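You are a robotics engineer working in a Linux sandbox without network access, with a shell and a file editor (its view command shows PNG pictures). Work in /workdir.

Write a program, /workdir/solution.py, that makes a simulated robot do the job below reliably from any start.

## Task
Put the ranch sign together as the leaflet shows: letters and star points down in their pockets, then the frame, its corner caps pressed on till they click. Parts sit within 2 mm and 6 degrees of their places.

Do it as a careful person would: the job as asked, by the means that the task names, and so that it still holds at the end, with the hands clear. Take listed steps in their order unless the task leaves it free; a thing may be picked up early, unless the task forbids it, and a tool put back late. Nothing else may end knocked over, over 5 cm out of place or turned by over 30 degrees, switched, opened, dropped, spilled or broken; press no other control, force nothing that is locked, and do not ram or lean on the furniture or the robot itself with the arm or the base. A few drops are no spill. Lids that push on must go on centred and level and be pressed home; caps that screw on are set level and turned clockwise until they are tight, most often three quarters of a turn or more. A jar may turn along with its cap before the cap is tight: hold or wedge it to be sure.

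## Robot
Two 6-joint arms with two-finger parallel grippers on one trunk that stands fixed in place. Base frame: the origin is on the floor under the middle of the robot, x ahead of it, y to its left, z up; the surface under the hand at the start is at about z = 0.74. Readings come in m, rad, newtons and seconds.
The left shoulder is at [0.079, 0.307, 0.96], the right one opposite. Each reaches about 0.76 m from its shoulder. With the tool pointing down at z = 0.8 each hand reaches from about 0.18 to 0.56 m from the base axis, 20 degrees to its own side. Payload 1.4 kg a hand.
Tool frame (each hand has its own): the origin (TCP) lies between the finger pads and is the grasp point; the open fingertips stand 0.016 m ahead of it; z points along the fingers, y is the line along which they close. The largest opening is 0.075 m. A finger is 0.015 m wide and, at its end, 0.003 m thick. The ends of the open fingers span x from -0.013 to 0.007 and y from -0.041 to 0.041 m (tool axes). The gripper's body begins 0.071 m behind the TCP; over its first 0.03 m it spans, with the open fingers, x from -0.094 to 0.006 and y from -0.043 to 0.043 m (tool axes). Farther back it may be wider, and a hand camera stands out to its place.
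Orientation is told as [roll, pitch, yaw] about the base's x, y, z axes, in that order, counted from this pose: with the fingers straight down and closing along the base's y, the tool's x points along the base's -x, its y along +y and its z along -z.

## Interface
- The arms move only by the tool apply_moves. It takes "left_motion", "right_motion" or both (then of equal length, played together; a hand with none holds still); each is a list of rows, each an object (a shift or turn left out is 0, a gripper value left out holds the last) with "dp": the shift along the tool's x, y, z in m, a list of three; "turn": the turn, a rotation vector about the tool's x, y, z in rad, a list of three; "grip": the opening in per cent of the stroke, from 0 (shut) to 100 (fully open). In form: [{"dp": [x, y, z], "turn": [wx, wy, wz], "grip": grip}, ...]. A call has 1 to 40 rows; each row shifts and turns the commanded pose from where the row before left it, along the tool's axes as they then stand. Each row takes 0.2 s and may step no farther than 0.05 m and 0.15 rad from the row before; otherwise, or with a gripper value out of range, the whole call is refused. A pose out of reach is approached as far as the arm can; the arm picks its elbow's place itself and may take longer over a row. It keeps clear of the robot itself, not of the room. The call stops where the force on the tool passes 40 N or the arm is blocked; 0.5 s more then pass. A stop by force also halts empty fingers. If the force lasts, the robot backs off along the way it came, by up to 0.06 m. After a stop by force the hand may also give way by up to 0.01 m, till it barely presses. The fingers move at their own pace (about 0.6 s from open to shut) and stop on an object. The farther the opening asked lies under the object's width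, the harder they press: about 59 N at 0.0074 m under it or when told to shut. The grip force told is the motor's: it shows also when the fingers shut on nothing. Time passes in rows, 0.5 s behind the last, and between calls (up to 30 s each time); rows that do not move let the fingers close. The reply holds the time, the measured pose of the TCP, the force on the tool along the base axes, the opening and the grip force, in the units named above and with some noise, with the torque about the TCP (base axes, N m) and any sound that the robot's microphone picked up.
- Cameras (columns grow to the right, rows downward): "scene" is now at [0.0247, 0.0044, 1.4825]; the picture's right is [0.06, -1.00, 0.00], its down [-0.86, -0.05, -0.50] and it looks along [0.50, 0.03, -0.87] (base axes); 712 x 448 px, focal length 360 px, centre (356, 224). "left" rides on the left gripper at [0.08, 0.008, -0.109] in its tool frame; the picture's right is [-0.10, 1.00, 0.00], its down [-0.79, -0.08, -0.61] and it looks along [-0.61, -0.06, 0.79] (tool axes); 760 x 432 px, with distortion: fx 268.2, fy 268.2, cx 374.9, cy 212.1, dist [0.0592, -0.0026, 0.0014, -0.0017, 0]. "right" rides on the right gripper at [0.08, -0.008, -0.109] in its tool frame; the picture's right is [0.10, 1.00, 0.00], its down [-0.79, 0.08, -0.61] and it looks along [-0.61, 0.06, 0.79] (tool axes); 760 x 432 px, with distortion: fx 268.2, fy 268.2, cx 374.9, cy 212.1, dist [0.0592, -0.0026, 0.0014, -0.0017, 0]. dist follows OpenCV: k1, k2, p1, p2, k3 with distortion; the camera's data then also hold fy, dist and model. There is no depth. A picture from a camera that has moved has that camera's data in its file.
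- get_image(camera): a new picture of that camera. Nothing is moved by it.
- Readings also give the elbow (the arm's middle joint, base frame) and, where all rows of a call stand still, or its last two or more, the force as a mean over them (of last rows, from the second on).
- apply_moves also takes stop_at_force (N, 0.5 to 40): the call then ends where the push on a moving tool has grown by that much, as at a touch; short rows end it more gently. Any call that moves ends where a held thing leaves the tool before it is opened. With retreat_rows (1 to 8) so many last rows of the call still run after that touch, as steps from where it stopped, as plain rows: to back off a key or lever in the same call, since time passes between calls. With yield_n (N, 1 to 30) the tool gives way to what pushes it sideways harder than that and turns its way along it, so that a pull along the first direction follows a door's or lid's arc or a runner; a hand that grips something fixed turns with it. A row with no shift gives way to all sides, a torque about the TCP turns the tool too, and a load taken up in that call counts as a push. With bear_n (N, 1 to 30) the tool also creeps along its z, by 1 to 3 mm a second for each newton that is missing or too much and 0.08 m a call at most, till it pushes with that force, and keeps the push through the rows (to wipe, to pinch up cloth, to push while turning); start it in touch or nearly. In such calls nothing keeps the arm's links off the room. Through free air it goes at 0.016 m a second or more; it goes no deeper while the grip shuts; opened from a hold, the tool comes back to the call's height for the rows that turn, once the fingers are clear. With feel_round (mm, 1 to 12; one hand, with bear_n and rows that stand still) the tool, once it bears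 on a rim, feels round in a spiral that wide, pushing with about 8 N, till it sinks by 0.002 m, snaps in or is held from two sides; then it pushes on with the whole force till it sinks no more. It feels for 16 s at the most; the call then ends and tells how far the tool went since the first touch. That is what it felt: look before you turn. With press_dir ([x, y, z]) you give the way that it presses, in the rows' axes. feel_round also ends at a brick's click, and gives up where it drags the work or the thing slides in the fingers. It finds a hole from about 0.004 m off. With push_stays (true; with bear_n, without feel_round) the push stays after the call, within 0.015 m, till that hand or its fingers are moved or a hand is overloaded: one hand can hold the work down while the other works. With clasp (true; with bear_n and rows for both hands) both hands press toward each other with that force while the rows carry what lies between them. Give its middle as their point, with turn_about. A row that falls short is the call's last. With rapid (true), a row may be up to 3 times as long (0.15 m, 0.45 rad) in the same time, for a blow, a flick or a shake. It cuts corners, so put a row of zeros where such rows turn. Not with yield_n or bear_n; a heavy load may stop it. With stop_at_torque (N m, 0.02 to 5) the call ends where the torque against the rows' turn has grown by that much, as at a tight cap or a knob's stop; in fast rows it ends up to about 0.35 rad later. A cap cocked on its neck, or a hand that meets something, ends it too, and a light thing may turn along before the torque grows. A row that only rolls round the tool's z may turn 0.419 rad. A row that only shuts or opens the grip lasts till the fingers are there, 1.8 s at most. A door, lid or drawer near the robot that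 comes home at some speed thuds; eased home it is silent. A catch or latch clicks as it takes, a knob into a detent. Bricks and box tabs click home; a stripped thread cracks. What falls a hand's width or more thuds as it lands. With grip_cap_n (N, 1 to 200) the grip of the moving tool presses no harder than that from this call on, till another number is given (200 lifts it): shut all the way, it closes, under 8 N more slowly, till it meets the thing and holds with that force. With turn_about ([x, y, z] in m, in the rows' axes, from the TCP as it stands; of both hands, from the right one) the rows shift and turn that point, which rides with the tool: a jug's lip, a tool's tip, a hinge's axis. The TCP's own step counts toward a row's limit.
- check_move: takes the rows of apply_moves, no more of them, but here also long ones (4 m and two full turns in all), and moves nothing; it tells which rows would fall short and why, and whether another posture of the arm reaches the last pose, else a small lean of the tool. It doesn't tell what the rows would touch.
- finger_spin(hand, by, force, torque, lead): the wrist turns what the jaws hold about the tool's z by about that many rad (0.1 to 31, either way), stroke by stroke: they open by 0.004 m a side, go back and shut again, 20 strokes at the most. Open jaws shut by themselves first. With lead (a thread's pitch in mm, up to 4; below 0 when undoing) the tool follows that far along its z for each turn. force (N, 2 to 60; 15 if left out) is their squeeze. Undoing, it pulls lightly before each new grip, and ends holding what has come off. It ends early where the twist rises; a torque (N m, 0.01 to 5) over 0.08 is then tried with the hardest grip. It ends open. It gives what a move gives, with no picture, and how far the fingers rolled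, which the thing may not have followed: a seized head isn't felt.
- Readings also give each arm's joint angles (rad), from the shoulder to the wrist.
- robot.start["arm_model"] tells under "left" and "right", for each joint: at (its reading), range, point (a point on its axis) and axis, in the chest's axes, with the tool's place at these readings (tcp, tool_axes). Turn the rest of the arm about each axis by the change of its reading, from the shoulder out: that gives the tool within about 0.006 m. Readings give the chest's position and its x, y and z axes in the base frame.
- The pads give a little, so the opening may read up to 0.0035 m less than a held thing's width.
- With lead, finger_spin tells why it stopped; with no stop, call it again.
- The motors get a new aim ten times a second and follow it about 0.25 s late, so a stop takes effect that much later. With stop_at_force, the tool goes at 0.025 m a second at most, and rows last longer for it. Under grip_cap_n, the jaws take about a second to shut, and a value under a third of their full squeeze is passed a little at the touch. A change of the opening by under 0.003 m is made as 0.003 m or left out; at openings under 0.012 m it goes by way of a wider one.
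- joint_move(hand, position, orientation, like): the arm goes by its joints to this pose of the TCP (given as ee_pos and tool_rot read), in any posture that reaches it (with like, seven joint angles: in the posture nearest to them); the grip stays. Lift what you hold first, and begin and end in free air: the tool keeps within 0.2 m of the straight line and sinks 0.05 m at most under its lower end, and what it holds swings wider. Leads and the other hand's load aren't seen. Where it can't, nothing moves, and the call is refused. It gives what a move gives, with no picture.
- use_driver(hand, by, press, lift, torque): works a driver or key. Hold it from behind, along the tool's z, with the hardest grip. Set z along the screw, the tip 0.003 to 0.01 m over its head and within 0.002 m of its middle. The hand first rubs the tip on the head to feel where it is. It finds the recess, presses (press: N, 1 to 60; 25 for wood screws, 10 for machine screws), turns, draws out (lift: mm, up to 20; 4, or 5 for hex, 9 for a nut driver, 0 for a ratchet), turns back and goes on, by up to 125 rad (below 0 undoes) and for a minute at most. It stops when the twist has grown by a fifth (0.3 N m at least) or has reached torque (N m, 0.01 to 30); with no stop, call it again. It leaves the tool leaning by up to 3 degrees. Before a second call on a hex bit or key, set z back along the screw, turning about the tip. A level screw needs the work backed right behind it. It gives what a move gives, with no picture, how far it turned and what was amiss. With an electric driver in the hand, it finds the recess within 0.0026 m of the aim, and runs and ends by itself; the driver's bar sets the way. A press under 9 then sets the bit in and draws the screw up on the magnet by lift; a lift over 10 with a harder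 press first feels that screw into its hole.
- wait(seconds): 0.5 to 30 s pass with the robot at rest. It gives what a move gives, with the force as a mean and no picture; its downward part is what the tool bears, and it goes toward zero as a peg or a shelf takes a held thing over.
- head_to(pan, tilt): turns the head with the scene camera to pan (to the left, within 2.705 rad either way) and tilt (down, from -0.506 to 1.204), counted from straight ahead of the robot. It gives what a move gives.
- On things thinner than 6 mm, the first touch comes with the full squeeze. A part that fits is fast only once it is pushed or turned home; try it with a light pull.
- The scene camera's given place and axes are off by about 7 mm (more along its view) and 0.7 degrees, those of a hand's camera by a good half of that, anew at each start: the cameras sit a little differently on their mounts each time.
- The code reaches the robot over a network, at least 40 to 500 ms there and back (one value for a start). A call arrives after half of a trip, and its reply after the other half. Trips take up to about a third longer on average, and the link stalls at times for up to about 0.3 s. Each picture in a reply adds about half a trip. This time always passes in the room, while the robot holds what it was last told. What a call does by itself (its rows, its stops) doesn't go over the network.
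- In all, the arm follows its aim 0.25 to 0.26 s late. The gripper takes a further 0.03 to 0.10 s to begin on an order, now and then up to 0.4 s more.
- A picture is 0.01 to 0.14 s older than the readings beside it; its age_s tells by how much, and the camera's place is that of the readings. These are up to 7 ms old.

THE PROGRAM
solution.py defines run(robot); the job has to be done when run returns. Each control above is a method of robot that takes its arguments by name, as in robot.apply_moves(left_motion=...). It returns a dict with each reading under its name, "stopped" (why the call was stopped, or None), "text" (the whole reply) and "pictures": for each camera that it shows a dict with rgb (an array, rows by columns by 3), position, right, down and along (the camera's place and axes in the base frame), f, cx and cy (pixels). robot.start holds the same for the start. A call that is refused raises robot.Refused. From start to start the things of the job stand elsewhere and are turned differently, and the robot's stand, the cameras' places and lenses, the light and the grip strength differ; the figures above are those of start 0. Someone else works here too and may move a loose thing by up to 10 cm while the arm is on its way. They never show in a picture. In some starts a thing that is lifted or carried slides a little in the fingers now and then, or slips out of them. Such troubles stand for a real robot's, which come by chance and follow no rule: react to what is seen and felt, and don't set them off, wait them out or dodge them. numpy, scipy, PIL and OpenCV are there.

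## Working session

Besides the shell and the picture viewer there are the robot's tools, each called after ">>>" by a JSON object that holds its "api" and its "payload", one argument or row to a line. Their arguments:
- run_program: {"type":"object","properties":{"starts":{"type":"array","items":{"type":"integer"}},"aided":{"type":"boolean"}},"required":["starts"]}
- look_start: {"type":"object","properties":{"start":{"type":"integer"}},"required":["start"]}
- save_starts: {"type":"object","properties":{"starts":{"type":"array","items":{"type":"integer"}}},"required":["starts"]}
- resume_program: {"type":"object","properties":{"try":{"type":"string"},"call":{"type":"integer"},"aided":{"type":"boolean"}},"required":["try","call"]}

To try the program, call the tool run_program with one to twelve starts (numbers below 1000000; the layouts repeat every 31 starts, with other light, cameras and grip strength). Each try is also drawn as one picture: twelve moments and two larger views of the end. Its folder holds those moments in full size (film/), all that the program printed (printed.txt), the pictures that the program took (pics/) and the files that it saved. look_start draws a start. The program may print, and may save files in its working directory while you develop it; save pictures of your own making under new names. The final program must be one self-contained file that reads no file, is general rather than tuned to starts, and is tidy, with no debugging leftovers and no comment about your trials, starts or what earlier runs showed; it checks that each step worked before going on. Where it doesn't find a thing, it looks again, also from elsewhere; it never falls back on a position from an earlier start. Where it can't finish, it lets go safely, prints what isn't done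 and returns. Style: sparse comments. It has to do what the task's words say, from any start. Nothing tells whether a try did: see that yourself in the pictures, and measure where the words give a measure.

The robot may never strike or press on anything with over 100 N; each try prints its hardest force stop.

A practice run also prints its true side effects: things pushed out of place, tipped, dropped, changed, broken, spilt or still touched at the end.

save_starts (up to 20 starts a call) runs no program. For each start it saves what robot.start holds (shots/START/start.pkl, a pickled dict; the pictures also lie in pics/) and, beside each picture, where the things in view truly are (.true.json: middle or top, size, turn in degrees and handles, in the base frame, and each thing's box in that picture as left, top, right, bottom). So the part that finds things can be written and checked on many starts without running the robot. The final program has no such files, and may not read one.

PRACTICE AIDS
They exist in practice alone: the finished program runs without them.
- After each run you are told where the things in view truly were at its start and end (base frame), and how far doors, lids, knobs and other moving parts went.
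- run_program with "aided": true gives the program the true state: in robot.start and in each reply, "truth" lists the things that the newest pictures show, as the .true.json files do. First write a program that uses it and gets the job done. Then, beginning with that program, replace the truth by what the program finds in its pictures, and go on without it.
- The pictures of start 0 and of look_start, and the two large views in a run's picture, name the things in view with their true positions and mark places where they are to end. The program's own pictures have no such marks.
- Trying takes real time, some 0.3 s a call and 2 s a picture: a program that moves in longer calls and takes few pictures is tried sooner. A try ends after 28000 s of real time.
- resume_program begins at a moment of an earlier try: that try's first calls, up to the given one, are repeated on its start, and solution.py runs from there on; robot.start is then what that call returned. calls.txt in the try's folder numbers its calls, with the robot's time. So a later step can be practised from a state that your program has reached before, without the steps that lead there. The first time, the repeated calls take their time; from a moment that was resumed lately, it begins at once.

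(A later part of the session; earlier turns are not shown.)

```bash
cd /workdir; ls; ls src dev runs | head -80; cat src/a_geom.py src/b_mesh.py
```

```text
dev
pics
runs
shots
solution.py
src
start0
view
dev:
__pycache__
ba.py
base0.py
bfit.pkl
bposes.pkl
common.py
g1.py
g2.py
geo0.py
gfit.pkl
k1.py
m1.py
m2.py
m3.py
m4.py
m5.py
t5.pkl
tab.py
tab2.py
v1.py
v2.py
vis0.py

runs:
002_start1
004_start0
005_start0
006_start0
006_start4

src:
a_geom.py
b_mesh.py
d_view.py
import numpy as np
import cv2
from scipy.ndimage import gaussian_filter1d, maximum_filter1d
from scipy.optimize import least_squares
from scipy.spatial.transform import Rotation

cv2.setNumThreads(1)
MM = 0.001
DEG = np.pi / 180


# ---------------------------------------------------------------- poses

def rx(a):
    c, s = np.cos(a), np.sin(a)
    return np.array([[1, 0, 0], [0, c, -s], [0, s, c]])


def ry(a):
    c, s = np.cos(a), np.sin(a)
    return np.array([[c, 0, s], [0, 1, 0], [-s, 0, c]])


def rz(a):
    c, s = np.cos(a), np.sin(a)
    return np.array([[c, -s, 0], [s, c, 0], [0, 0, 1]])


def pose(R=None, p=(0, 0, 0)):
    T = np.eye(4)
    if R is not None:
        T[:3, :3] = R
    T[:3, 3] = p
    return T


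def shift(x=0.0, y=0.0, z=0.0):
    return pose(None, (x, y, z))


def flat(x, y, z, yaw):
    return pose(rz(yaw), (x, y, z))


def inv(T):
    return pose(T[:3, :3].T, -T[:3, :3].T @ T[:3, 3])


def apply(T, X):
    return np.asarray(X) @ T[:3, :3].T + T[:3, 3]


def to_pose(v):
    return pose(cv2.Rodrigues(np.array(v[3:], float))[0], v[:3])


def to_vec(T):
    return np.r_[T[:3, 3], Rotation.from_matrix(T[:3, :3]).as_rotvec()]


def yaw_of(T):
    return np.arctan2(T[1, 0] - T[0, 1], T[0, 0] + T[1, 1])


def tilt_of(T):
    return np.arccos(np.clip(T[2, 2], -1, 1))


def wrap(a, period=2 * np.pi):
    return (a + period / 2) % period - period / 2


def norm(v):
    return float(np.linalg.norm(v))


def spread(x, y, z, tilt_x, tilt_y, yaw):
    """A pose's uncertainty, given in mm and degrees."""
    return np.array([x * MM, y * MM, z * MM, tilt_x * DEG, tilt_y * DEG, yaw * DEG])


# ---------------------------------------------------------------- shapes

class Shape:
    """Flat faces in painting order (by layer, then from far to near)."""

    def __init__(self):
        self.V, self.faces = np.zeros((0, 3)), []

    def points(self, P):
        self.V = np.vstack([self.V, P])
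        return list(range(len(self.V) - len(P), len(self.V)))

    def face(self, loops, colour, layer, smooth=False):
        self.faces.append((loops, colour, layer, smooth))

    def ring(self, outline, z):
        return self.points(np.c_[outline, np.full(len(outline), z)] * MM)

    def band(self, low, high, colour, layer, smooth=False):
        for k in range(len(low)):
            self.face([[low[k - 1], low[k], high[k], high[k - 1]]], colour, layer, smooth)

    def prism(self, outline, z0, z1, top, side, layer=0, holes=(), hole_z=None, hole_side=None):
        loops = []
        for k, line in enumerate([outline, *holes]):
            line = np.array(line, float)[::-1 if k else 1]
            loops.append(self.ring(line, z1))
            low = self.ring(line, hole_z if k and hole_z is not None else z0)
            self.band(low, loops[-1], hole_side if k and hole_side else side, layer, is_round(line))
        self.face(loops, top, layer + 1)
        return self

    def lathe(self, profile, colour, top, layer=0, at=(0, 0)):
        rings = [self.ring(circle(r, *at), z) for r, z in profile]
        for low, high in zip(rings, rings[1:]):
            self.band(low, high, colour, layer, True)
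        self.face([rings[-1]], top, layer + 1, top == colour)
        return self

    def done(self):
        normals, sides = [], {}
        for f, (loops, *_) in enumerate(self.faces):
            P = self.V[loops[0]]
            n = np.cross(P, np.roll(P, -1, 0)).sum(0)
            normals.append(n / norm(n))
            for loop in loops:
                for a, b in zip(loop, loop[1:] + loop[:1]):
                    sides.setdefault((min(a, b), max(a, b)), []).append(f)
        self.normals = np.array(normals)
        self.centres = np.array([self.V[f[0][0]].mean(0) for f in self.faces])
        self.colours = np.array([f[1] for f in self.faces], float)
        self.layers = np.array([f[2] for f in self.faces])
        self.edges = np.array([(a, b, f[0], f[-1]) for (a, b), f in sides.items()])
        smooth = np.array([f[3] for f in self.faces])
        f, g = self.edges[:, 2:].T
        self.soft = smooth[f] & smooth[g] & (f != g)
        return self


def circle(r, x=0.0, y=0.0, n=20):
    a = np.arange(n) * 2 * np.pi / n
    return np.c_[x + r * np.cos(a), y + r * np.sin(a)]


def is_round(line):
    return len(line) == 20


def box(x, y):
    return np.array([(-x, -y), (x, -y), (x, y), (-x, y)], float)
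```

```bash
cd /workdir; cat src/d_view.py; cat dev/base0.py; cat dev/common.py
```

```text
# ---------------------------------------------------------------- pictures

FINE = 4
HALF = 3
NEAR = 0.012


def clip_near(P):
    out = []
    for a, b in zip(P, np.roll(P, -1, 0)):
        if a[2] >= NEAR:
            out.append(a)
        if (a[2] >= NEAR) != (b[2] >= NEAR):
            out.append(a + (b - a) * (NEAR - a[2]) / (b[2] - a[2]))
    return np.array(out)


class Fit:
    """A fitted pose, with its covariance, the share of its edges that were seen, and their number."""

    def __init__(self, T, cov=None, share=0.0, count=0):
        self.T, self.cov, self.share, self.count = T, cov, share, count


class View:
    """A picture in which shapes are fitted by their edges. Poses are in the camera's frame."""

    def __init__(self, pic):
        self.rgb = np.asarray(pic["rgb"], np.float32)
        self.soft = cv2.GaussianBlur(self.rgb, (0, 0), 0.6)
        self.h, self.w = self.rgb.shape[:2]
        self.f, self.c = pic["f"], np.array([pic["cx"], pic["cy"]])
        self.dist = np.array(pic.get("dist", np.zeros(5)), float)
        u, _, v = np.linalg.svd(np.array([pic["right"], pic["down"], pic["along"]]).T)
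        self.told = pose(u @ v, pic["position"])
        self.even = self.read(np.stack(np.meshgrid(np.arange(self.w), np.arange(self.h)), -1), self.rgb)

    def project(self, X):
        return X[..., :2] / np.maximum(X[..., 2:], 1e-4) * self.f + self.c

    def distort(self, uv):
        x, y = np.moveaxis((uv - self.c) / self.f, -1, 0)
        k1, k2, p1, p2, k3 = self.dist
        r = np.minimum(x * x + y * y, 9)
        g = 1 + r * (k1 + r * (k2 + r * k3))
        return np.stack([x * g + 2 * p1 * x * y + p2 * (r + 2 * x * x),
                         y * g + p1 * (r + 2 * y * y) + 2 * p2 * x * y], -1) * self.f + self.c

    def read(self, uv, image=None):
        raw = self.distort(uv).astype(np.float32)
        return cv2.remap(self.soft if image is None else image, raw, None, cv2.INTER_CUBIC,
                         borderMode=cv2.BORDER_REPLICATE)

    def inside(self, uv, edge=2):
        raw = self.distort(uv)
        return ((raw >= edge) & (raw <= (self.w - 1 - edge, self.h - 1 - edge))).all(-1)

    def paint(self, items):
        """Face numbers, FINE times finer than the picture; later items cover earlier ones."""
        ids = np.zeros((self.h * FINE, self.w * FINE), np.uint16)
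        firsts, colours, first = [], [np.array([[140.0, 135, 128]])], 1
        for shape, T in items:
            X, eye = apply(T, shape.V), inv(T)[:3, 3]
            uv = self.project(X)
            fine = np.round(((uv + 0.5) * FINE - 0.5).clip(-1e5, 1e5) * 16).astype(np.int32)
            away = shape.centres - eye
            front = (away * shape.normals).sum(1) < 0
            for f in np.lexsort((-(away ** 2).sum(1), shape.layers)):
                if not front[f]:
                    continue
                loops = []
                for loop in shape.faces[f][0]:
                    if X[loop, 2].min() >= NEAR:
                        loops.append(fine[loop])
                    elif X[loop, 2].max() > NEAR:
                        cut = self.project(clip_near(X[loop]))
                        loops.append(np.round(((cut + 0.5) * FINE - 0.5) * 16).astype(np.int32))
                if loops:
                    cv2.fillPoly(ids, loops, int(first + f), cv2.LINE_8, 4)
            firsts.append(first)
            colours.append(shape.colours)
            first += len(shape.faces)
        return ids, firsts + [first], np.vstack(colours)

    def tint(self, ids, colours):
        """The faces' colours as this picture shows them."""
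        small = ids[FINE // 2::FINE, FINE // 2::FINE]
        cross = cv2.getStructuringElement(cv2.MORPH_CROSS, (3, 3))
        pure = cv2.erode(small, cross) == cv2.dilate(small, cross)
        k, seen = small[pure], self.even[pure]
        n = np.bincount(k, minlength=len(colours))[:, None]
        total = np.stack([np.bincount(k, seen[:, c], len(colours)) for c in range(3)], 1)
        return (total + 12 * colours) / (n + 12)

    def edge_points(self, shape, T, gap):
        eye = inv(T)[:3, 3]
        front = ((shape.centres - eye) * shape.normals).sum(1) < 0
        a, b, f, g = shape.edges.T
        live = np.flatnonzero(np.where(shape.soft, front[f] != front[g], front[f] | front[g]))
        A, B = shape.V[a[live]], shape.V[b[live]]
        depth = np.maximum(apply(T, (A + B) / 2)[:, 2], 0.1)
        n = np.maximum(np.linalg.norm(B - A, axis=1) * self.f / depth / gap, 1).astype(int)
        e = np.repeat(np.arange(len(live)), n)
        s = (np.arange(n.sum()) - np.repeat(np.cumsum(n) - n, n) + 0.5) / n[e]
        return live[e], s, A[e] + (B - A)[e] * s[:, None], (B - A)[e]

    def measure(self, items, moving, reach, gap, tinted, hidden):
        """Slides the painted profile of each edge point across the picture and scores each shift."""
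        ids, firsts, colours = self.paint(items)
        if tinted:
            colours = self.tint(ids, colours)
        rows = []
        for k in moving:
            shape, T = items[k]
            edge, s, P, along = self.edge_points(shape, T, gap)
            rows.append(np.c_[apply(T, P), along @ T[:3, :3].T, shape.edges[edge, 2:] + firsts[k],
                              edge, s, np.full(len(s), k)])
        rows = np.vstack(rows)
        rows = rows[(rows[:, 2] > 0.03) & self.inside(self.project(rows[:, :3]), 5)]
        if len(rows) < 6:
            return None
        X = rows[:, :3]
        uv = self.project(X)
        t = self.project(X + 0.01 * rows[:, 3:6]) - uv
        t /= np.linalg.norm(t, axis=1, keepdims=True) + 1e-12
        n = t[:, ::-1] * (1, -1)

        def grid(across):
            return (uv[:, None, None] + n[:, None, None] * across[:, None, None]
                    + t[:, None, None] * np.array([-1.0, 0, 1])[:, None])

        across = np.arange(-(HALF + 1) * 4, (HALF + 1) * 4 + 1) / 4
        fine = np.round((grid(across) + 0.5) * FINE - 0.5).astype(int)
        faces = ids[fine[..., 1].clip(0, self.h * FINE - 1), fine[..., 0].clip(0, self.w * FINE - 1)]
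        middle = faces[:, np.abs(across) <= 0.5, 1]
        keep = ((middle == rows[:, 6:7]) | (middle == rows[:, 7:8])).any(1)
        if hidden is not None:
            cell = np.round(uv).astype(int)
            keep &= ~hidden[cell[:, 1].clip(0, self.h - 1), cell[:, 0].clip(0, self.w - 1)]
        model, m = colours[faces].mean(2), len(across) // 2
        model[:, m - 1], model[:, m + 1] = model[:, m - 2], model[:, m + 2]
        model[:, m] = (model[:, m - 2] + model[:, m + 2]) / 2
        model = 4 * gaussian_filter1d(model, 4 * 0.95, axis=1, order=1, mode="nearest")[:, 4:-4:2]
        taper = np.cos(np.linspace(-1.2, 1.2, model.shape[1]))[:, None] ** 2
        power = (model ** 2 * taper).sum((1, 2))
        keep &= power > 40
        if keep.sum() < 6:
            return None
        rows, X, uv, n, t, model, power = (v[keep] for v in (rows, X, uv, n, t, model, power))
        spots = grid(np.arange(-(reach + HALF) * 2 - 1, (reach + HALF) * 2 + 2) / 2)
        seen = self.read(spots.reshape(len(X), -1, 2)).reshape(len(X), -1, 3, 3).mean(2)
        seen = np.lib.stride_tricks.sliding_window_view(seen[:, 2:] - seen[:, :-2], model.shape[1], axis=1)
        dot = np.einsum("jdck,jkc->jd", seen, (model * taper).astype(np.float32))
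        own = np.einsum("jdck,jdck,k->jd", seen, seen, taper[:, 0].astype(np.float32))
        score = dot / np.sqrt(power[:, None] * (own + 0.04 * power[:, None] + 25))
        return X, uv, n, score.clip(0, 1) ** 2, dot / np.sqrt(power[:, None]), rows[:, 8:]

    def slopes(self, X, n, frame):
        """How far each edge point moves across its edge as the frame shifts and turns."""
        z = X[:, 2:]
        g = np.c_[n, -(n * X[:, :2]).sum(1, keepdims=True) / z] * self.f / z
        g = g @ frame[:3, :3]
        return np.c_[g, np.cross(apply(inv(frame), X), g)]

    @staticmethod
    def peaks(score, strength, expect, width):
        reach = (score.shape[1] - 1) / 4
        at = np.arange(score.shape[1]) / 2 - reach
        top = np.zeros(score.shape, bool)
        top[:, 1:-1] = (strength[:, 1:-1] >= strength[:, :-2]) & (strength[:, 1:-1] > strength[:, 2:])
        k = (top * score * np.exp(-0.5 * ((at - expect[:, None]) / width) ** 2)).argmax(1).clip(1, len(at) - 2)
        j = np.arange(len(k))
        a, b, c = strength[j, k - 1], strength[j, k], strength[j, k + 1]
        off = at[k] + (0.25 * (a - c) / np.minimum(a - 2 * b + c, -1e-6)).clip(-0.5, 0.5)
        return off, score[j, k] * top[j, k], b

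    def fit(self, items, moving, frame, sigma, reaches=(6, 3, 2), gap=4.0, hidden=None):
        """Moves the items numbered in moving, which ride on frame, onto their edges in the picture."""
        items, total, rng = list(items), np.zeros(6), np.random.default_rng(0)
        info = np.diag(1 / sigma ** 2) if sigma.ndim == 1 else np.linalg.inv(sigma)
        root, start, result = np.linalg.cholesky(np.linalg.inv(info)), frame, Fit(frame)
        for turn, reach in enumerate(reaches):
            found = self.measure(items, moving, reach, gap * (1 + (reach > 8)), turn > 0 and reach <= 3, hidden)
            if found is None:
                return Fit(frame)
            X, _, n, score, strength, _ = found
            J, step = self.slopes(X, n, frame), np.zeros(6)
            if reach > 4:
                step = self.search(J, score, reach, root * (1 if turn == 0 else 0.4), rng)
            for width in (2.0, 1.2, 0.8, 0.6):
                off, quality, contrast = self.peaks(score, strength, J @ step, 1.5 * width)
                miss = off - J @ step
                w = quality ** 2 / (0.16 + (4 / np.maximum(contrast, 1)) ** 2) / (1 + (miss / width) ** 2) ** 2 / 2
                H = J.T * w @ J + info
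                step = np.linalg.solve(H, J.T * w @ off - info @ total)
            move = frame @ to_pose(step) @ inv(frame)
            frame = move @ frame
            total = to_vec(inv(start) @ frame)
            for k in moving:
                items[k] = (items[k][0], move @ items[k][1])
            good = (quality > 0.45) & (np.abs(off - J @ step) < 0.8)
            result = Fit(frame, np.linalg.inv(H), float(good.mean()), int(good.sum()))
        return result

    @staticmethod
    def search(J, score, reach, root, rng):
        rows, best, size = np.arange(len(J))[:, None], np.zeros((6, 1)), 1.0
        back = np.linalg.inv(root)
        weight = np.sqrt((J @ np.linalg.inv(J.T @ J + back.T @ back) * J).sum(1))
        weight /= weight.sum() + 1e-12
        scale = min(1.0, 0.6 * reach / np.median(np.linalg.norm(J @ root, axis=1)))
        for blur, count in ((reach / 5, 1500), (reach / 8, 600), (reach / 14, 400), (0.6, 300)):
            field = gaussian_filter1d(maximum_filter1d(score ** 2, 1 + 2 * int(blur), 1), 2 * max(blur, 0.6), 1)
            field = np.pad(field, ((0, 0), (1, 1)))
            tries = np.c_[best, best[:, rng.integers(best.shape[1], size=count)]
                          + scale * size * root @ rng.standard_normal((6, count))]
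            k = np.round(2 * (J @ tries + reach) + 1).astype(int).clip(0, field.shape[1] - 1)
            value = weight @ field[rows, k] - 0.003 * ((back @ tries) ** 2).sum(0)
            best, size = tries[:, np.argsort(-value)[:8]], size * 0.45
        return best[:, 0]
import numpy as np, pickle, time
from scipy.spatial.transform import Rotation as Rot
np.set_printoptions(suppress=True,precision=4,linewidth=200)
DOWN=np.diag([-1.,1,-1])
def rx(a): c,s=np.cos(a),np.sin(a); return np.array([[1,0,0],[0,c,-s],[0,s,c]])
def ry(a): c,s=np.cos(a),np.sin(a); return np.array([[c,0,s],[0,1,0],[-s,0,c]])
def rz(a): c,s=np.cos(a),np.sin(a); return np.array([[c,-s,0],[s,c,0],[0,0,1]])
def pose(R,p):
    T=np.eye(4); T[:3,:3]=R; T[:3,3]=p; return T
def inv(T): return pose(T[:3,:3].T,-T[:3,:3].T@T[:3,3])
def tool(p,yaw=0,lean=0,roll=0): return pose(rz(yaw)@ry(-lean)@rx(roll)@DOWN,p)
BASE={'left':np.array([.06,.3,.96]),'right':np.array([.06,-.3,.96])}
L1,L2,BEND=.264,np.hypot(.245,.06),np.arctan2(.06,.245)
def fk(side,q):
    a,s,e,w,v,r=q
    th=np.pi-s-e-w
    W=np.array([.02+L1*np.sin(s)+L2*np.sin(s+e-BEND)+.074*np.sin(th),0,L1*np.cos(s)+L2*np.cos(s+e-BEND)-.074*np.cos(th)])
    R=rz(a)@ry(-th)@rx(v)@DOWN@rz(r)
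    return pose(R,BASE[side]+rz(a)@W+R@[.044,0,.1663])
def ik(side,T):
    R=T[:3,:3]; W=T[:3,3]-R@[.044,0,.1663]-BASE[side]
    a=np.arctan2(W[1],W[0]); Rl=rz(-a)@R; z=Rl[:,2]
    v=np.arcsin(z[1]); th=np.arctan2(z[0],-z[2])
    M=(ry(-th)@rx(v)@DOWN).T@Rl; r=np.arctan2(M[1,0],M[0,0])
    x=np.hypot(W[0],W[1])-.02-.074*np.sin(th); h=W[2]+.074*np.cos(th)
    c=(x*x+h*h-L1*L1-L2*L2)/(2*L1*L2)
    if abs(c)>1: return None
    b=np.arccos(c); s=np.arctan2(x,h)-np.arctan2(L2*np.sin(b),L1+L2*np.cos(b)); e=b+BEND
    return np.array([a,s,e,np.pi-th-s-e,v,r])
def reading(r,side): return pose(Rot.from_euler('xyz',r[side+'_tool_rot']).as_matrix()@DOWN,r[side+'_ee_pos'])
class Rig:
    def __init__(s,robot):
        s.robot=robot; s.r=robot.start; s.log=[]; s.cmd={}; s.t0=time.time()
        for h in BASE: s.cmd[h]=tool(s.r[h+'_ee_pos'])
    def call(s,name,**k):
        r=getattr(s.robot,name)(**k)
        if 'clock' in r: s.r=r
        if r.get('stopped'):
            print('STOP',r['stopped'])
            for h in BASE:
                if h in r['stopped']: s.cmd[h]=reading(r,h)
        s.log.append(dict(name=name,args=k,reply=r,cmd={h:T.copy() for h,T in s.cmd.items()}))
        return r
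    def jump(s,h,T):
        s.cmd[h]=T.copy()
        return s.call('joint_move',hand=h,position=T[:3,3].tolist(),orientation=Rot.from_matrix(T[:3,:3]@DOWN).as_euler('xyz').tolist())
    def rows(s,h,T,step=.045,joint=True):
        A=s.cmd[h]; qa,qb=ik(h,A),ik(h,T)
        n=1
        while True:
            if joint: P=[fk(h,qa+(qb-qa)*k/n) for k in range(n+1)]
            else:
                w=Rot.from_matrix(A[:3,:3].T@T[:3,:3]).as_rotvec()
                P=[pose(A[:3,:3]@Rot.from_rotvec(w*k/n).as_matrix(),A[:3,3]+(T[:3,3]-A[:3,3])*k/n) for k in range(n+1)]
            D=[inv(a)@b for a,b in zip(P,P[1:])]
            rows=[dict(dp=d[:3,3].tolist(),turn=Rot.from_matrix(d[:3,:3]).as_rotvec().tolist()) for d in D]
            if max(np.linalg.norm(r['dp']) for r in rows)<=step and max(np.linalg.norm(r['turn']) for r in rows)<=.145: return rows
            n+=1
    def move(s,h,T,grip=None,step=.045,joint=True,hold=0,**k):
        rows=s.rows(h,T,step,joint)+[dict(dp=[0,0,0])]*hold
        if grip is not None: rows[0]['grip']=grip
        s.cmd[h]=T.copy()
        for i in range(0,len(rows),40): r=s.call('apply_moves',**{h+'_motion':rows[i:i+40]},**k)
        return r
    def grip(s,h,g,**k): return s.call('apply_moves',**{h+'_motion':[dict(grip=g)]},**k)
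    def pic(s,c,tag=''):
        r=s.call('get_image',camera=c); s.log[-1]['tag']=tag; s.log[-1]['state']=s.r
        return r['pictures'][c]
    def save(s): pickle.dump(s.log,open('log.pkl','wb')); print('real',time.time()-s.t0)
import os
os.environ['OMP_NUM_THREADS']=os.environ['OPENBLAS_NUM_THREADS']='1'
import glob,pickle,time,json,sys
for _f in sorted(glob.glob('/workdir/src/*.py')): exec(compile(open(_f).read(),_f,'exec'))
np.set_printoptions(suppress=True,precision=4,linewidth=200)
def save(n,im): cv2.imwrite('/workdir/view/'+n+'.png',np.ascontiguousarray(np.clip(im,0,255).astype('u1')[...,::-1]) if im.ndim==3 else im)
def pics(run):
    L=pickle.load(open(f'/workdir/runs/{run}/log.pkl','rb')); out={}
    for i,l in enumerate(L):
        if l['name']=='get_image':
            c=l['args']['camera']; p=dict(l['reply']['pictures'][c]); p.update(cam=c,tag=l.get('tag'),state=l['state'],cmd=l.get('cmd')); out[i]=p
    return out
def overlay(v,items,scale=2,roi=None,col=(0,255,255)):
    ids,_,_=v.paint(items)
    x0,y0,x1,y1=roi or (0,0,v.w,v.h)
    U,V=np.meshgrid((np.arange(int((x1-x0)*scale))+.5)/scale-.5+x0,(np.arange(int((y1-y0)*scale))+.5)/scale-.5+y0)
    im=v.read(np.stack([U,V],-1),v.rgb)
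    k=ids[np.round((V+.5)*FINE-.5).astype(int).clip(0,ids.shape[0]-1),np.round((U+.5)*FINE-.5).astype(int).clip(0,ids.shape[1]-1)]
    e=(k!=np.roll(k,1,0))|(k!=np.roll(k,1,1)); e&=((np.arange(e.shape[0])[:,None]//2+np.arange(e.shape[1])//2)%2==0)
    im[e]=col; return im
def montage(t,n):
    t=list(t)
    while len(t)%n: t.append(t[0]*0)
    return np.vstack([np.hstack(t[j:j+n]) for j in range(0,len(t),n)])
def label(im,s): return cv2.putText(np.ascontiguousarray(np.clip(im,0,255).astype('u1')),str(s),(4,16),0,.5,(255,255,0),1)
```

```bash
cd /workdir; cat dev/m3.py dev/m4.py dev/m5.py dev/g2.py dev/k1.py; cat solution.py
```

```text
from m2 import *
from ba import ba
out=pickle.load(open('dev/bposes.pkl','rb')); PP={r:pics(r) for r in set(o[0] for o in out)}
V=[View(PP[r][i]) for r,i,T in out]; Ts=[o[2] for o in out]; hid=[gmask(v) for v in V]
x,Ts,sd=ba(board,x0,V,Ts,2.,hid=hid,iters=(3,3,2,2,2))
pickle.dump((x,[(o[0],o[1],T) for o,T in zip(out,Ts)]),open('dev/bfit.pkl','wb'))
ba(board,x,V,Ts,2.,hid=hid,iters=(2,),lens=True)
np.set_printoptions(precision=2)
for a,b in zip(sizes,sizes[1:]): print(x[2*a:2*b].reshape(-1,2).round(2).tolist())
print('depth,thick,bx,by0,by1,pt,px,py,pr,ph,pc,ptop,hy'); print(x[2*sizes[-1]:],sd[2*sizes[-1]:])
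S=board(x).done()
save('a',montage([overlay(V[k],[(S,Ts[k])],2,(0,0,760,330)) for k in (5,19)],1))
from common import *
import base0
from ba import ba
from m2 import gmask
x,out=pickle.load(open('dev/bfit.pkl','rb')); PP={r:pics(r) for r in set(o[0] for o in out)}
MOUNT={}
def mount(h):
    s=1 if h=='left' else -1
    u,_,v=np.linalg.svd(np.array([[-.0979*s,.9952,0],[-.7862,-.0774*s,-.6131],[-.6101,-.06*s,.7901]]).T); return pose(u@v,(.0803,.0079*s,-.1088))
def calib(run,h):
    M=mount(h); D=[(base0.ik(h,View(PP[r][i]).told@inv(M)),T) for r,i,T in out if r==run and i!=39]; D=[d for d in D if d[0] is not None]
    def model(z,q):
        return base0.fk(h,q+z[:6])@M@to_pose(z[6:12])
    def res(z):
        W=flat((.487 if 'start0' in run else .385)+z[12],(.1 if 'start0' in run else .05)+z[13],.7565,-np.pi/2)
        return np.r_[np.ravel([to_vec(inv(W@inv(T))@model(z,q))/spread(1,1,1,.2,.2,.2) for q,T in D]),z[:6]/.04,z[6:12]/spread(3,3,3,.4,.4,.4),z[12:]/.05]
    z=least_squares(res,np.zeros(14),loss='soft_l1',x_scale=.01).x; print(run,(z*1000).round(1))
    return lambda v: model(z,base0.ik(h,v.told@inv(M)))
CREAM,EDGE,RED=(235,220,185),(125,95,55),(190,55,45)
LET=dict(
R=([(-20,-26),(-9,-26),(-9,-6),(-2,-6),(7.5,-26),(20,-26),(10,-4),(18,2),(18,19),(11,26),(-20,26)],[[(-9,4),(7,4),(7,16),(-9,16)]]),
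A=([(-21,-26),(-9.5,-26),(-7,-16),(7,-16),(9.5,-26),(21,-26),(7,26),(-7,26)],[[(-4.5,-7),(4.5,-7),(.5,9),(-.5,9)]]),
N=([(-20,-26),(-9,-26),(-9,2),(-7,2),(8,-26),(20,-26),(20,26),(9,26),(9,-2),(7,-2),(-8,26),(-20,26)],[]),
C=([(-20,-18),(-12,-26),(12,-26),(20,-18),(20,-8),(9,-8),(9,-15),(-9,-15),(-9,15),(9,15),(9,8),(20,8),(20,18),(12,26),(-12,26),(-20,18)],[]),
H=([(-20,-26),(-9,-26),(-9,-5.5),(9,-5.5),(9,-26),(20,-26),(20,26),(9,26),(9,5.5),(-9,5.5),(-9,26),(-20,26)],[]))
def mk(name):
    if name in LET:
        o,h=LET[name]; x0=np.r_[np.ravel(o),np.ravel(h),18]
        return (lambda x:Shape().prism(x[:2*len(o)].reshape(-1,2),0,x[-1],CREAM,EDGE,0,[x[2*len(o):-1].reshape(-1,2)] if h else [])),x0
    if name=='star':
        def f(x):
            y0,ys,w,y1,tw,h,ya,ha=x; s=Shape(); o=np.array([(0,y0),(w,ys),(tw,y1),(-tw,y1),(-w,ys)]); lo,hi=s.ring(o,0),s.ring(o,h); ap=s.points([(0,ya*MM,ha*MM)])[0]
            s.band(lo,hi,(120,30,25),0)
            for k in range(5): s.face([[hi[k-1],hi[k],ap]],RED,1)
            return s
        return f,np.array([-23,-8,10.8,23,.8,16,-8,23.])
    def f(x): return Shape().lathe([(x[0],0),(x[0],x[1]),(x[2],x[3]),(x[4],x[5]),(.5,x[6])],(50,48,46),(50,48,46))
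    return f,np.array([8,10,7,13,4.5,15,16.])
if __name__=='__main__':
  cal={r:calib(r,'right') for r in('006_start0','006_start4')}; t=[]
  for name,key in zip(['R','A','N','C','H','star','cap'],['wooden r','wooden a','wooden n','wooden c','wooden h','star','corner']):
    make,x0=mk(name); S=make(x0).done(); V=[];Ts=[];T0=[];hid=[]
    for r in cal:
        th=json.load(open(f'shots/{r[-1]}/pics/000_scene.true.json'))['things']
        for i,p in PP[r].items():
            if not p['tag'].startswith(key): continue
            c=eval(p['tag'][p['tag'].index('['):]); yaw=[q['yaw'] for q in th if q['centre']==c][0]
            v=View(p); T=inv(cal[r](v))@flat(c[0],c[1],.74,yaw*DEG); h=gmask(v) if name!='cap' else None
            f=v.fit([(S,T)],[0],T,spread(8,8,.7,.2,.2,3),(30,10,3,2),2.5,h)
            print(name,r[-1],i,round(f.share,2),(to_vec(inv(T)@f.T)*[1e3,1e3,1e3,57,57,57]).round(1),end=' | ')
            if f.share>.35: V.append(v);Ts.append(f.T);hid.append(h);T0.append(f.T@shift(z=-to_vec(inv(T)@f.T)[2]))
    print()
    x,Ts,sd=ba(make,x0,V,Ts,1.5,spread(5,5,.7,.2,.2,5),hid,iters=(3,2,2),gap=1.5,T0=T0)
    print(name,x.round(2).tolist()); S=make(x).done()
    for k in(0,1,2):
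        u=V[k].project(apply(Ts[k],[0,0,.01])).astype(int); r=60 if name in LET else 40 if name=='star' else 24
        t.append(overlay(V[k],[(S,Ts[k])],120/r,(u[0]-r,u[1]-r,u[0]+r,u[1]+r)) if name!='cap' else overlay(V[k],[],120/r,(u[0]-r,u[1]-r,u[0]+r,u[1]+r))*1.8)
  save('a',montage(t,6))
from m4 import *
WOOD,WS=(235,175,100),(130,85,40)
def rail(x,long):
    L,w,lap,hl,h,r,hx=x; s=Shape(); holes=[circle(r,-hx,0),circle(r,hx,0)]
    if long:
        s.prism(box(lap,w),0,hl,WOOD,WS,0); s.prism(box(L,w),hl,h,WOOD,WS,2,holes,None,(70,40,20))
    else:
        s.prism(box(L,w),0,hl,WOOD,WS,0,holes,None,(70,40,20)); s.prism(box(lap,w),hl,h,WOOD,WS,2)
    return s
if __name__=='__main__':
  cal=calib('005_start0','left'); P=PP['005_start0']; th=json.load(open('shots/0/pics/000_scene.true.json'))['things']; t=[]
  for long in(0,1):
    x0=np.array([160,11,138,8,16,4.5,149.] if long else [114,11,92,8,16,4.5,103.]); S=rail(x0,long).done(); V=[];Ts=[];hid=[];T0=[]
    for i in (5,17,31,33,35,37,39,41,43,45,47,50,52):
        v=View(P[i]); h=gmask(v)
        for q in th:
            if q['name']!=['short','long'][long]+' frame rail': continue
            c=q['centre']; T=inv(cal(v))@flat(c[0],c[1],.7385,q['yaw']*DEG)
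            f=v.fit([(S,T)],[0],T,spread(6,6,1,.3,.3,1),(20,10,3,2),2.5,h)
            if f.share>.4 and f.count>150: V.append(v);Ts.append(f.T);hid.append(h);T0.append(f.T@shift(z=-to_vec(inv(T)@f.T)[2])); print(i,round(f.share,2),(to_vec(inv(T)@f.T)*[1e3,1e3,1e3,57,57,57]).round(1),end=' | ')
    print()
    x,Ts,sd=ba(lambda x:rail(x,long),x0,V,Ts,np.array([.1,1,1,1,1,1,1]),spread(5,5,2,.3,.3,5),hid,iters=(3,2,2),gap=1.5,T0=T0)
    print(x.round(2),sd.round(2)); S=rail(x,long).done(); c=[]
    for v,T in zip(V,Ts):
        for e in(-1,1):
            X=apply(T,[e*(x[6]-8)*MM,0,.01]); u=v.project(X).astype(int)
            if X[2]>0 and v.inside(u,25) and not gmask(v)[u[1],u[0]]: c.append((X[2],len(c),v,T,u))
    for _,_,v,T,u in sorted(c)[:4]: t+=[overlay(v,it,3.6,(u[0]-50,u[1]-50,u[0]+50,u[1]+50)) for it in ([(S,T)],[])][:2 if len(t)%6<4 else 1]
  save('a',montage(t,4))
from common import *
def mount(h):
    s=1 if h=='left' else -1
    u,_,v=np.linalg.svd(np.array([[-.0979*s,.9952,0],[-.7862,-.0774*s,-.6131],[-.6101,-.06*s,.7901]]).T); return pose(u@v,(.0803,.0079*s,-.1088))
A=[(6.5,0,15),(6.5,-2.3,15),(6.5,-7.3,-13),(6.5,-24.5,-55),(6.5,-25,-63.5),(-45,-25,-63.5),(-45,0,-63.5),(-47,0,-48),(-17.7,0,-4),(-3,0,15)]
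B=[(6.5,0,15),(-3,0,15),(-17.7,0,-5),(-40,0,-40),(-40,0,-62),(6,25.5,-69.4),(6,25.2,-49),(6.5,7.6,-13),(6.5,2.3,15)]
CAR=[(6,-35,-65.5),(6,-32,-63),(6,25,-63),(6,25.7,-69.4),(-20,25.7,-69.4),(-20,-35,-69.4),(6,-35,-69.4)]
BODY=[(1,-38,-71),(1,44,-71),(1,44,-81),(-14,53,-84),(-14,53,-120),(-14,-47,-120),(-14,-47,-81),(1,-38,-81)]
parts=[BODY,CAR,A,B]; x0=np.concatenate([np.ravel(p) for p in parts]).astype(float); cut=np.cumsum([0]+[len(p) for p in parts])
def grip(x,h,w):
    s=Shape(); X=x.reshape(-1,3)
    for k,sg in enumerate((0,1,-1,1)):
        P=(X[cut[k]:cut[k+1]]+(0,sg*w*500,0))*(1,1 if h=='left' else -1,1)*MM
        n=np.cross(P,np.roll(P,-1,0)).sum(0); L=s.points(P)
        s.face([L if n@(mount(h)[:3,3]-P.mean(0))>0 else L[::-1]],(52,50,48),0)
    return s
if __name__=='__main__':
    D=[]
    for run,h,ids in(('005_start0','left',(50,52,54,56,58,60,62)),('006_start0','right',(78,80,82,84)),('006_start4','right',(90,92,94,96))):
        P=pics(run)
        for i in ids: D.append((View(P[i]),h,P[i]['state'][h+'_gripper_width'],run))
    for i in range(1,31):
        d=pickle.load(open(f'shots/{i}/start.pkl','rb'))
        for h in('left','right'): D.append((View(d['pictures'][h]),h,.075,f'{i}{h}'))
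    G=sorted(set(d[3] for d in D)); sig=spread(2.5,2.5,2.5,.3,.3,.3); x=x0.copy(); Ms={}
    for v,h,w,g in D:
        if w<.07: continue
        T=inv(mount(h)); f=v.fit([(grip(x,h,w).done(),T)],[0],np.eye(4),sig,(24,10,3)); Ms[g]=f.T@T
    H0={g:[d[1] for d in D if d[3]==g][0] for g in G}
    sx=np.full(x0.shape,3.).reshape(-1,3)
    for k in (15,22,23,24,25,26,27,28): sx[k,1]=.3
    sx=sx.ravel(); nx=len(x)
    for reach in(4,3,3,2,2):
        data=[]
        for v,h,w,g in D:
            S=grip(x,h,w).done(); T=Ms[g]
            X,uv,n,score,st,meta=v.measure([(S,T)],[0],reach,2.5,False,None); e=meta[:,0].astype(int); s=meta[:,1]
            Jt=v.slopes(X,n,T)[:,:3]*(1,1 if h=='left' else -1,1)*MM; Jx=np.zeros((len(X),nx//3,3)); j=np.arange(len(X))
            Jx[j,S.edges[e,0]]+=Jt*(1-s)[:,None]; Jx[j,S.edges[e,1]]+=Jt*s[:,None]
            off,q,con=v.peaks(score,st,np.zeros(len(X)),2)
            data.append((v.slopes(X,n,np.eye(4)),Jx.reshape(len(X),-1),off,q**2/(.16+(4/np.maximum(con,1))**2)/2*(.3 if w>.07 else 1)))
        N=nx+6*len(G); d=np.zeros(N)
        for width in(2,1,.6,.5):
            H=np.zeros((N,N)); b=np.zeros(N); H[:nx,:nx]+=np.diag(1/sx**2); b[:nx]-=(x-x0)/sx**2; R=[]
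            for k,g in enumerate(G):
                a=nx+6*k; H[a:a+6,a:a+6]+=np.diag(1/sig**2); b[a:a+6]-=to_vec(Ms[g]@mount(H0[g]))/sig**2
            for (v,h,w,g),(J,Jx,off,wt) in zip(D,data):
                a=nx+6*G.index(g); idx=np.r_[:nx,a:a+6]; Am=np.c_[Jx,J]; r=off-Am@d[idx]; ww=wt/(1+(r/width)**2)**2
                H[np.ix_(idx,idx)]+=Am.T*ww@Am; b[idx]+=Am.T*ww@off; R.append(r[wt>.3])
            d=np.linalg.solve(H,b)
        x+=d[:nx]
        for k,g in enumerate(G): Ms[g]=to_pose(d[nx+6*k:][:6])@Ms[g]
        R=np.concatenate(R); print(len(R),1.48*np.median(abs(R)))
    for k in range(4): print([tuple(p) for p in x.reshape(-1,3)[cut[k]:cut[k+1]].round(1).tolist()])
    E=np.array([to_vec(Ms[g]@mount(H0[g]))*[1e3,1e3,1e3,57,57,57] for g in G]); print(E.mean(0),E.std(0),abs(E).max(0)); print(G[:3],E[:3])
    pickle.dump(x,open('dev/gfit.pkl','wb'))
    save('a',montage([overlay(D[k][0],[(grip(x,D[k][1],D[k][2]).done(),Ms[D[k][3]])],1.4,(130,150,650,432)) for k in(2,6,10,17)],2))
from common import *
import base0
x,out=pickle.load(open('dev/bfit.pkl','rb')); PP={r:pics(r) for r in set(o[0] for o in out)}
for run in sorted(PP):
    D=[]
    for r,i,T in out:
        if r!=run or (run=='005_start0' and i in(39,)): continue
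        p=PP[r][i]; h=p['cam']; v=View(p); Tt=base0.reading(p['state'],h)
        D.append((base0.ik(h,Tt),inv(Tt)@v.told,T,base0.ik(h,p['cmd'][h]),v.told))
    M=D[0][1]; print(run,h,'mount scatter',np.std([to_vec(inv(M)@d[1]) for d in D],0)*1000, M[:3,3])
    M=M@to_pose(np.mean([to_vec(inv(M)@d[1]) for d in D],0))
    def tq(q):
        a,s,e,w,v,r=q; T=base0.fk(h,q); c=rz(-a)@(apply(T,[-.035,0,-.11])-base0.BASE[h])
        xe=.02+.264*np.sin(s); xw=xe+base0.L2*np.sin(s+e-base0.BEND)
        return np.array([0,1.3*(xe-.02)/2+1.1*((xe+xw)/2-.02)+1.3*(c[0]-.02),1.1*(xw-xe)/2+1.3*(c[0]-xe),1.3*(c[0]-xw),0,0])*9.8
    def res(z,use,full=False):
        off,comp,back,mount,b=z[:6],z[6:12]*use[0],z[12:18]*use[1],z[18:24],z[24:30]
        W=flat(.487 if 'start0' in run else .385,.105 if 'start0' in run else .05,.756,-np.pi/2)@to_pose(b*np.array([1,1,use[2],use[2],use[2],1])); o=[]
        for q,m,T,qc,told in D:
            q=base0.ik(h,told@inv(M)) if use[3] else q
            Tt=base0.fk(h,q+off+comp*tq(q)+back*np.tanh((qc-q)/.003))
            Tm=W@inv(T)@inv(M@to_pose(mount))
            o.append(np.r_[(Tm[:3,3]-Tt[:3,3])/.0005,Rotation.from_matrix(Tm[:3,:3]@Tt[:3,:3].T).as_rotvec()/.003])
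        if full: return np.array(o)*[.5,.5,.5,.17,.17,.17]
        return np.r_[np.ravel(o),off/.04,z[6:12]/.01,z[12:18]/.01,mount/[.003,.003,.003,.006,.006,.006],b/.05]
    for use in ((0,0,0,0),(1,0,0,0),(1,1,0,0),(1,0,0,1),(1,1,1,1)):
        s=least_squares(res,np.zeros(30),args=(use,),loss='soft_l1',x_scale=.01); e=res(s.x,use,True)
        print(use,'rms mm/deg',np.sqrt((e**2).mean(0)).round(2),'cost',round(s.cost,1))
        if use in((1,1,0,0),(1,1,1,1)): print('   ',(s.x*1000).round(1).reshape(5,6).tolist())
import sys; sys.path.insert(0,'/workdir/dev')
from base0 import *
def run(robot):
    g=Rig(robot)
    try: job(g)
    finally: g.save()
def job(g):
    print(time.time())
    g.jump('left',tool([.2,.5,.95],0.9)); g.jump('right',tool([.26,-.38,.95],-.3))
    g.call('head_to',pan=0.,tilt=.95); g.pic('scene','survey')
    truth=g.robot.start['truth']
    h='right'
    g.move(h,tool([.35,-.3,.9]))
    for t in truth:
        c=np.array(t['centre']); d=c-BASE[h]; a=np.arctan2(d[1],d[0])
        if np.hypot(*d[:2])>.52 or 'rail' in t['name'] or c[1]<-.4: continue
        for dy,off,z in ((0,.03,.80),(1.3,0.0,.80),(-1.3,0.05,.80)):
            T=tool([c[0]+off*np.cos(a+dy),c[1]+off*np.sin(a+dy),z],a+dy,0); q=ik(h,T)
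            if q is None: print('skip',t['name']); continue
            r=g.move(h,T); g.pic(h,t['name']+str(t['centre']))
    g.move(h,tool([.35,-.3,.9]))
    for p,y,l in [([.35,-.05,.85],.5,0),([.42,.0,.84],.8,0.),([.46,.05,.83],.7,0.3),([.42,.05,.82],0,0.1),([.42,.05,.82],2,0.),([.48,-.05,.82],1.6,0.),([.5,.14,.82],.8,0.6),([.3,.05,.86],0,0),([.4,-.1,.9],1.5,0),([.35,-.15,.85],1.,0.2),([.3,-.2,.9],.9,0.2)]:
        T=tool(p,y,l); q=ik(h,T)
        if q is None or abs(q[5])>2: print('skip',p,y,l); continue
        r=g.move(h,T); g.pic(h,'board')
    g.move(h,tool([.33,-.33,.83]))
    for w in (0,30,60,100):
        r=g.grip(h,w); g.pic(h,'w%d'%w)
    print(time.time())
```

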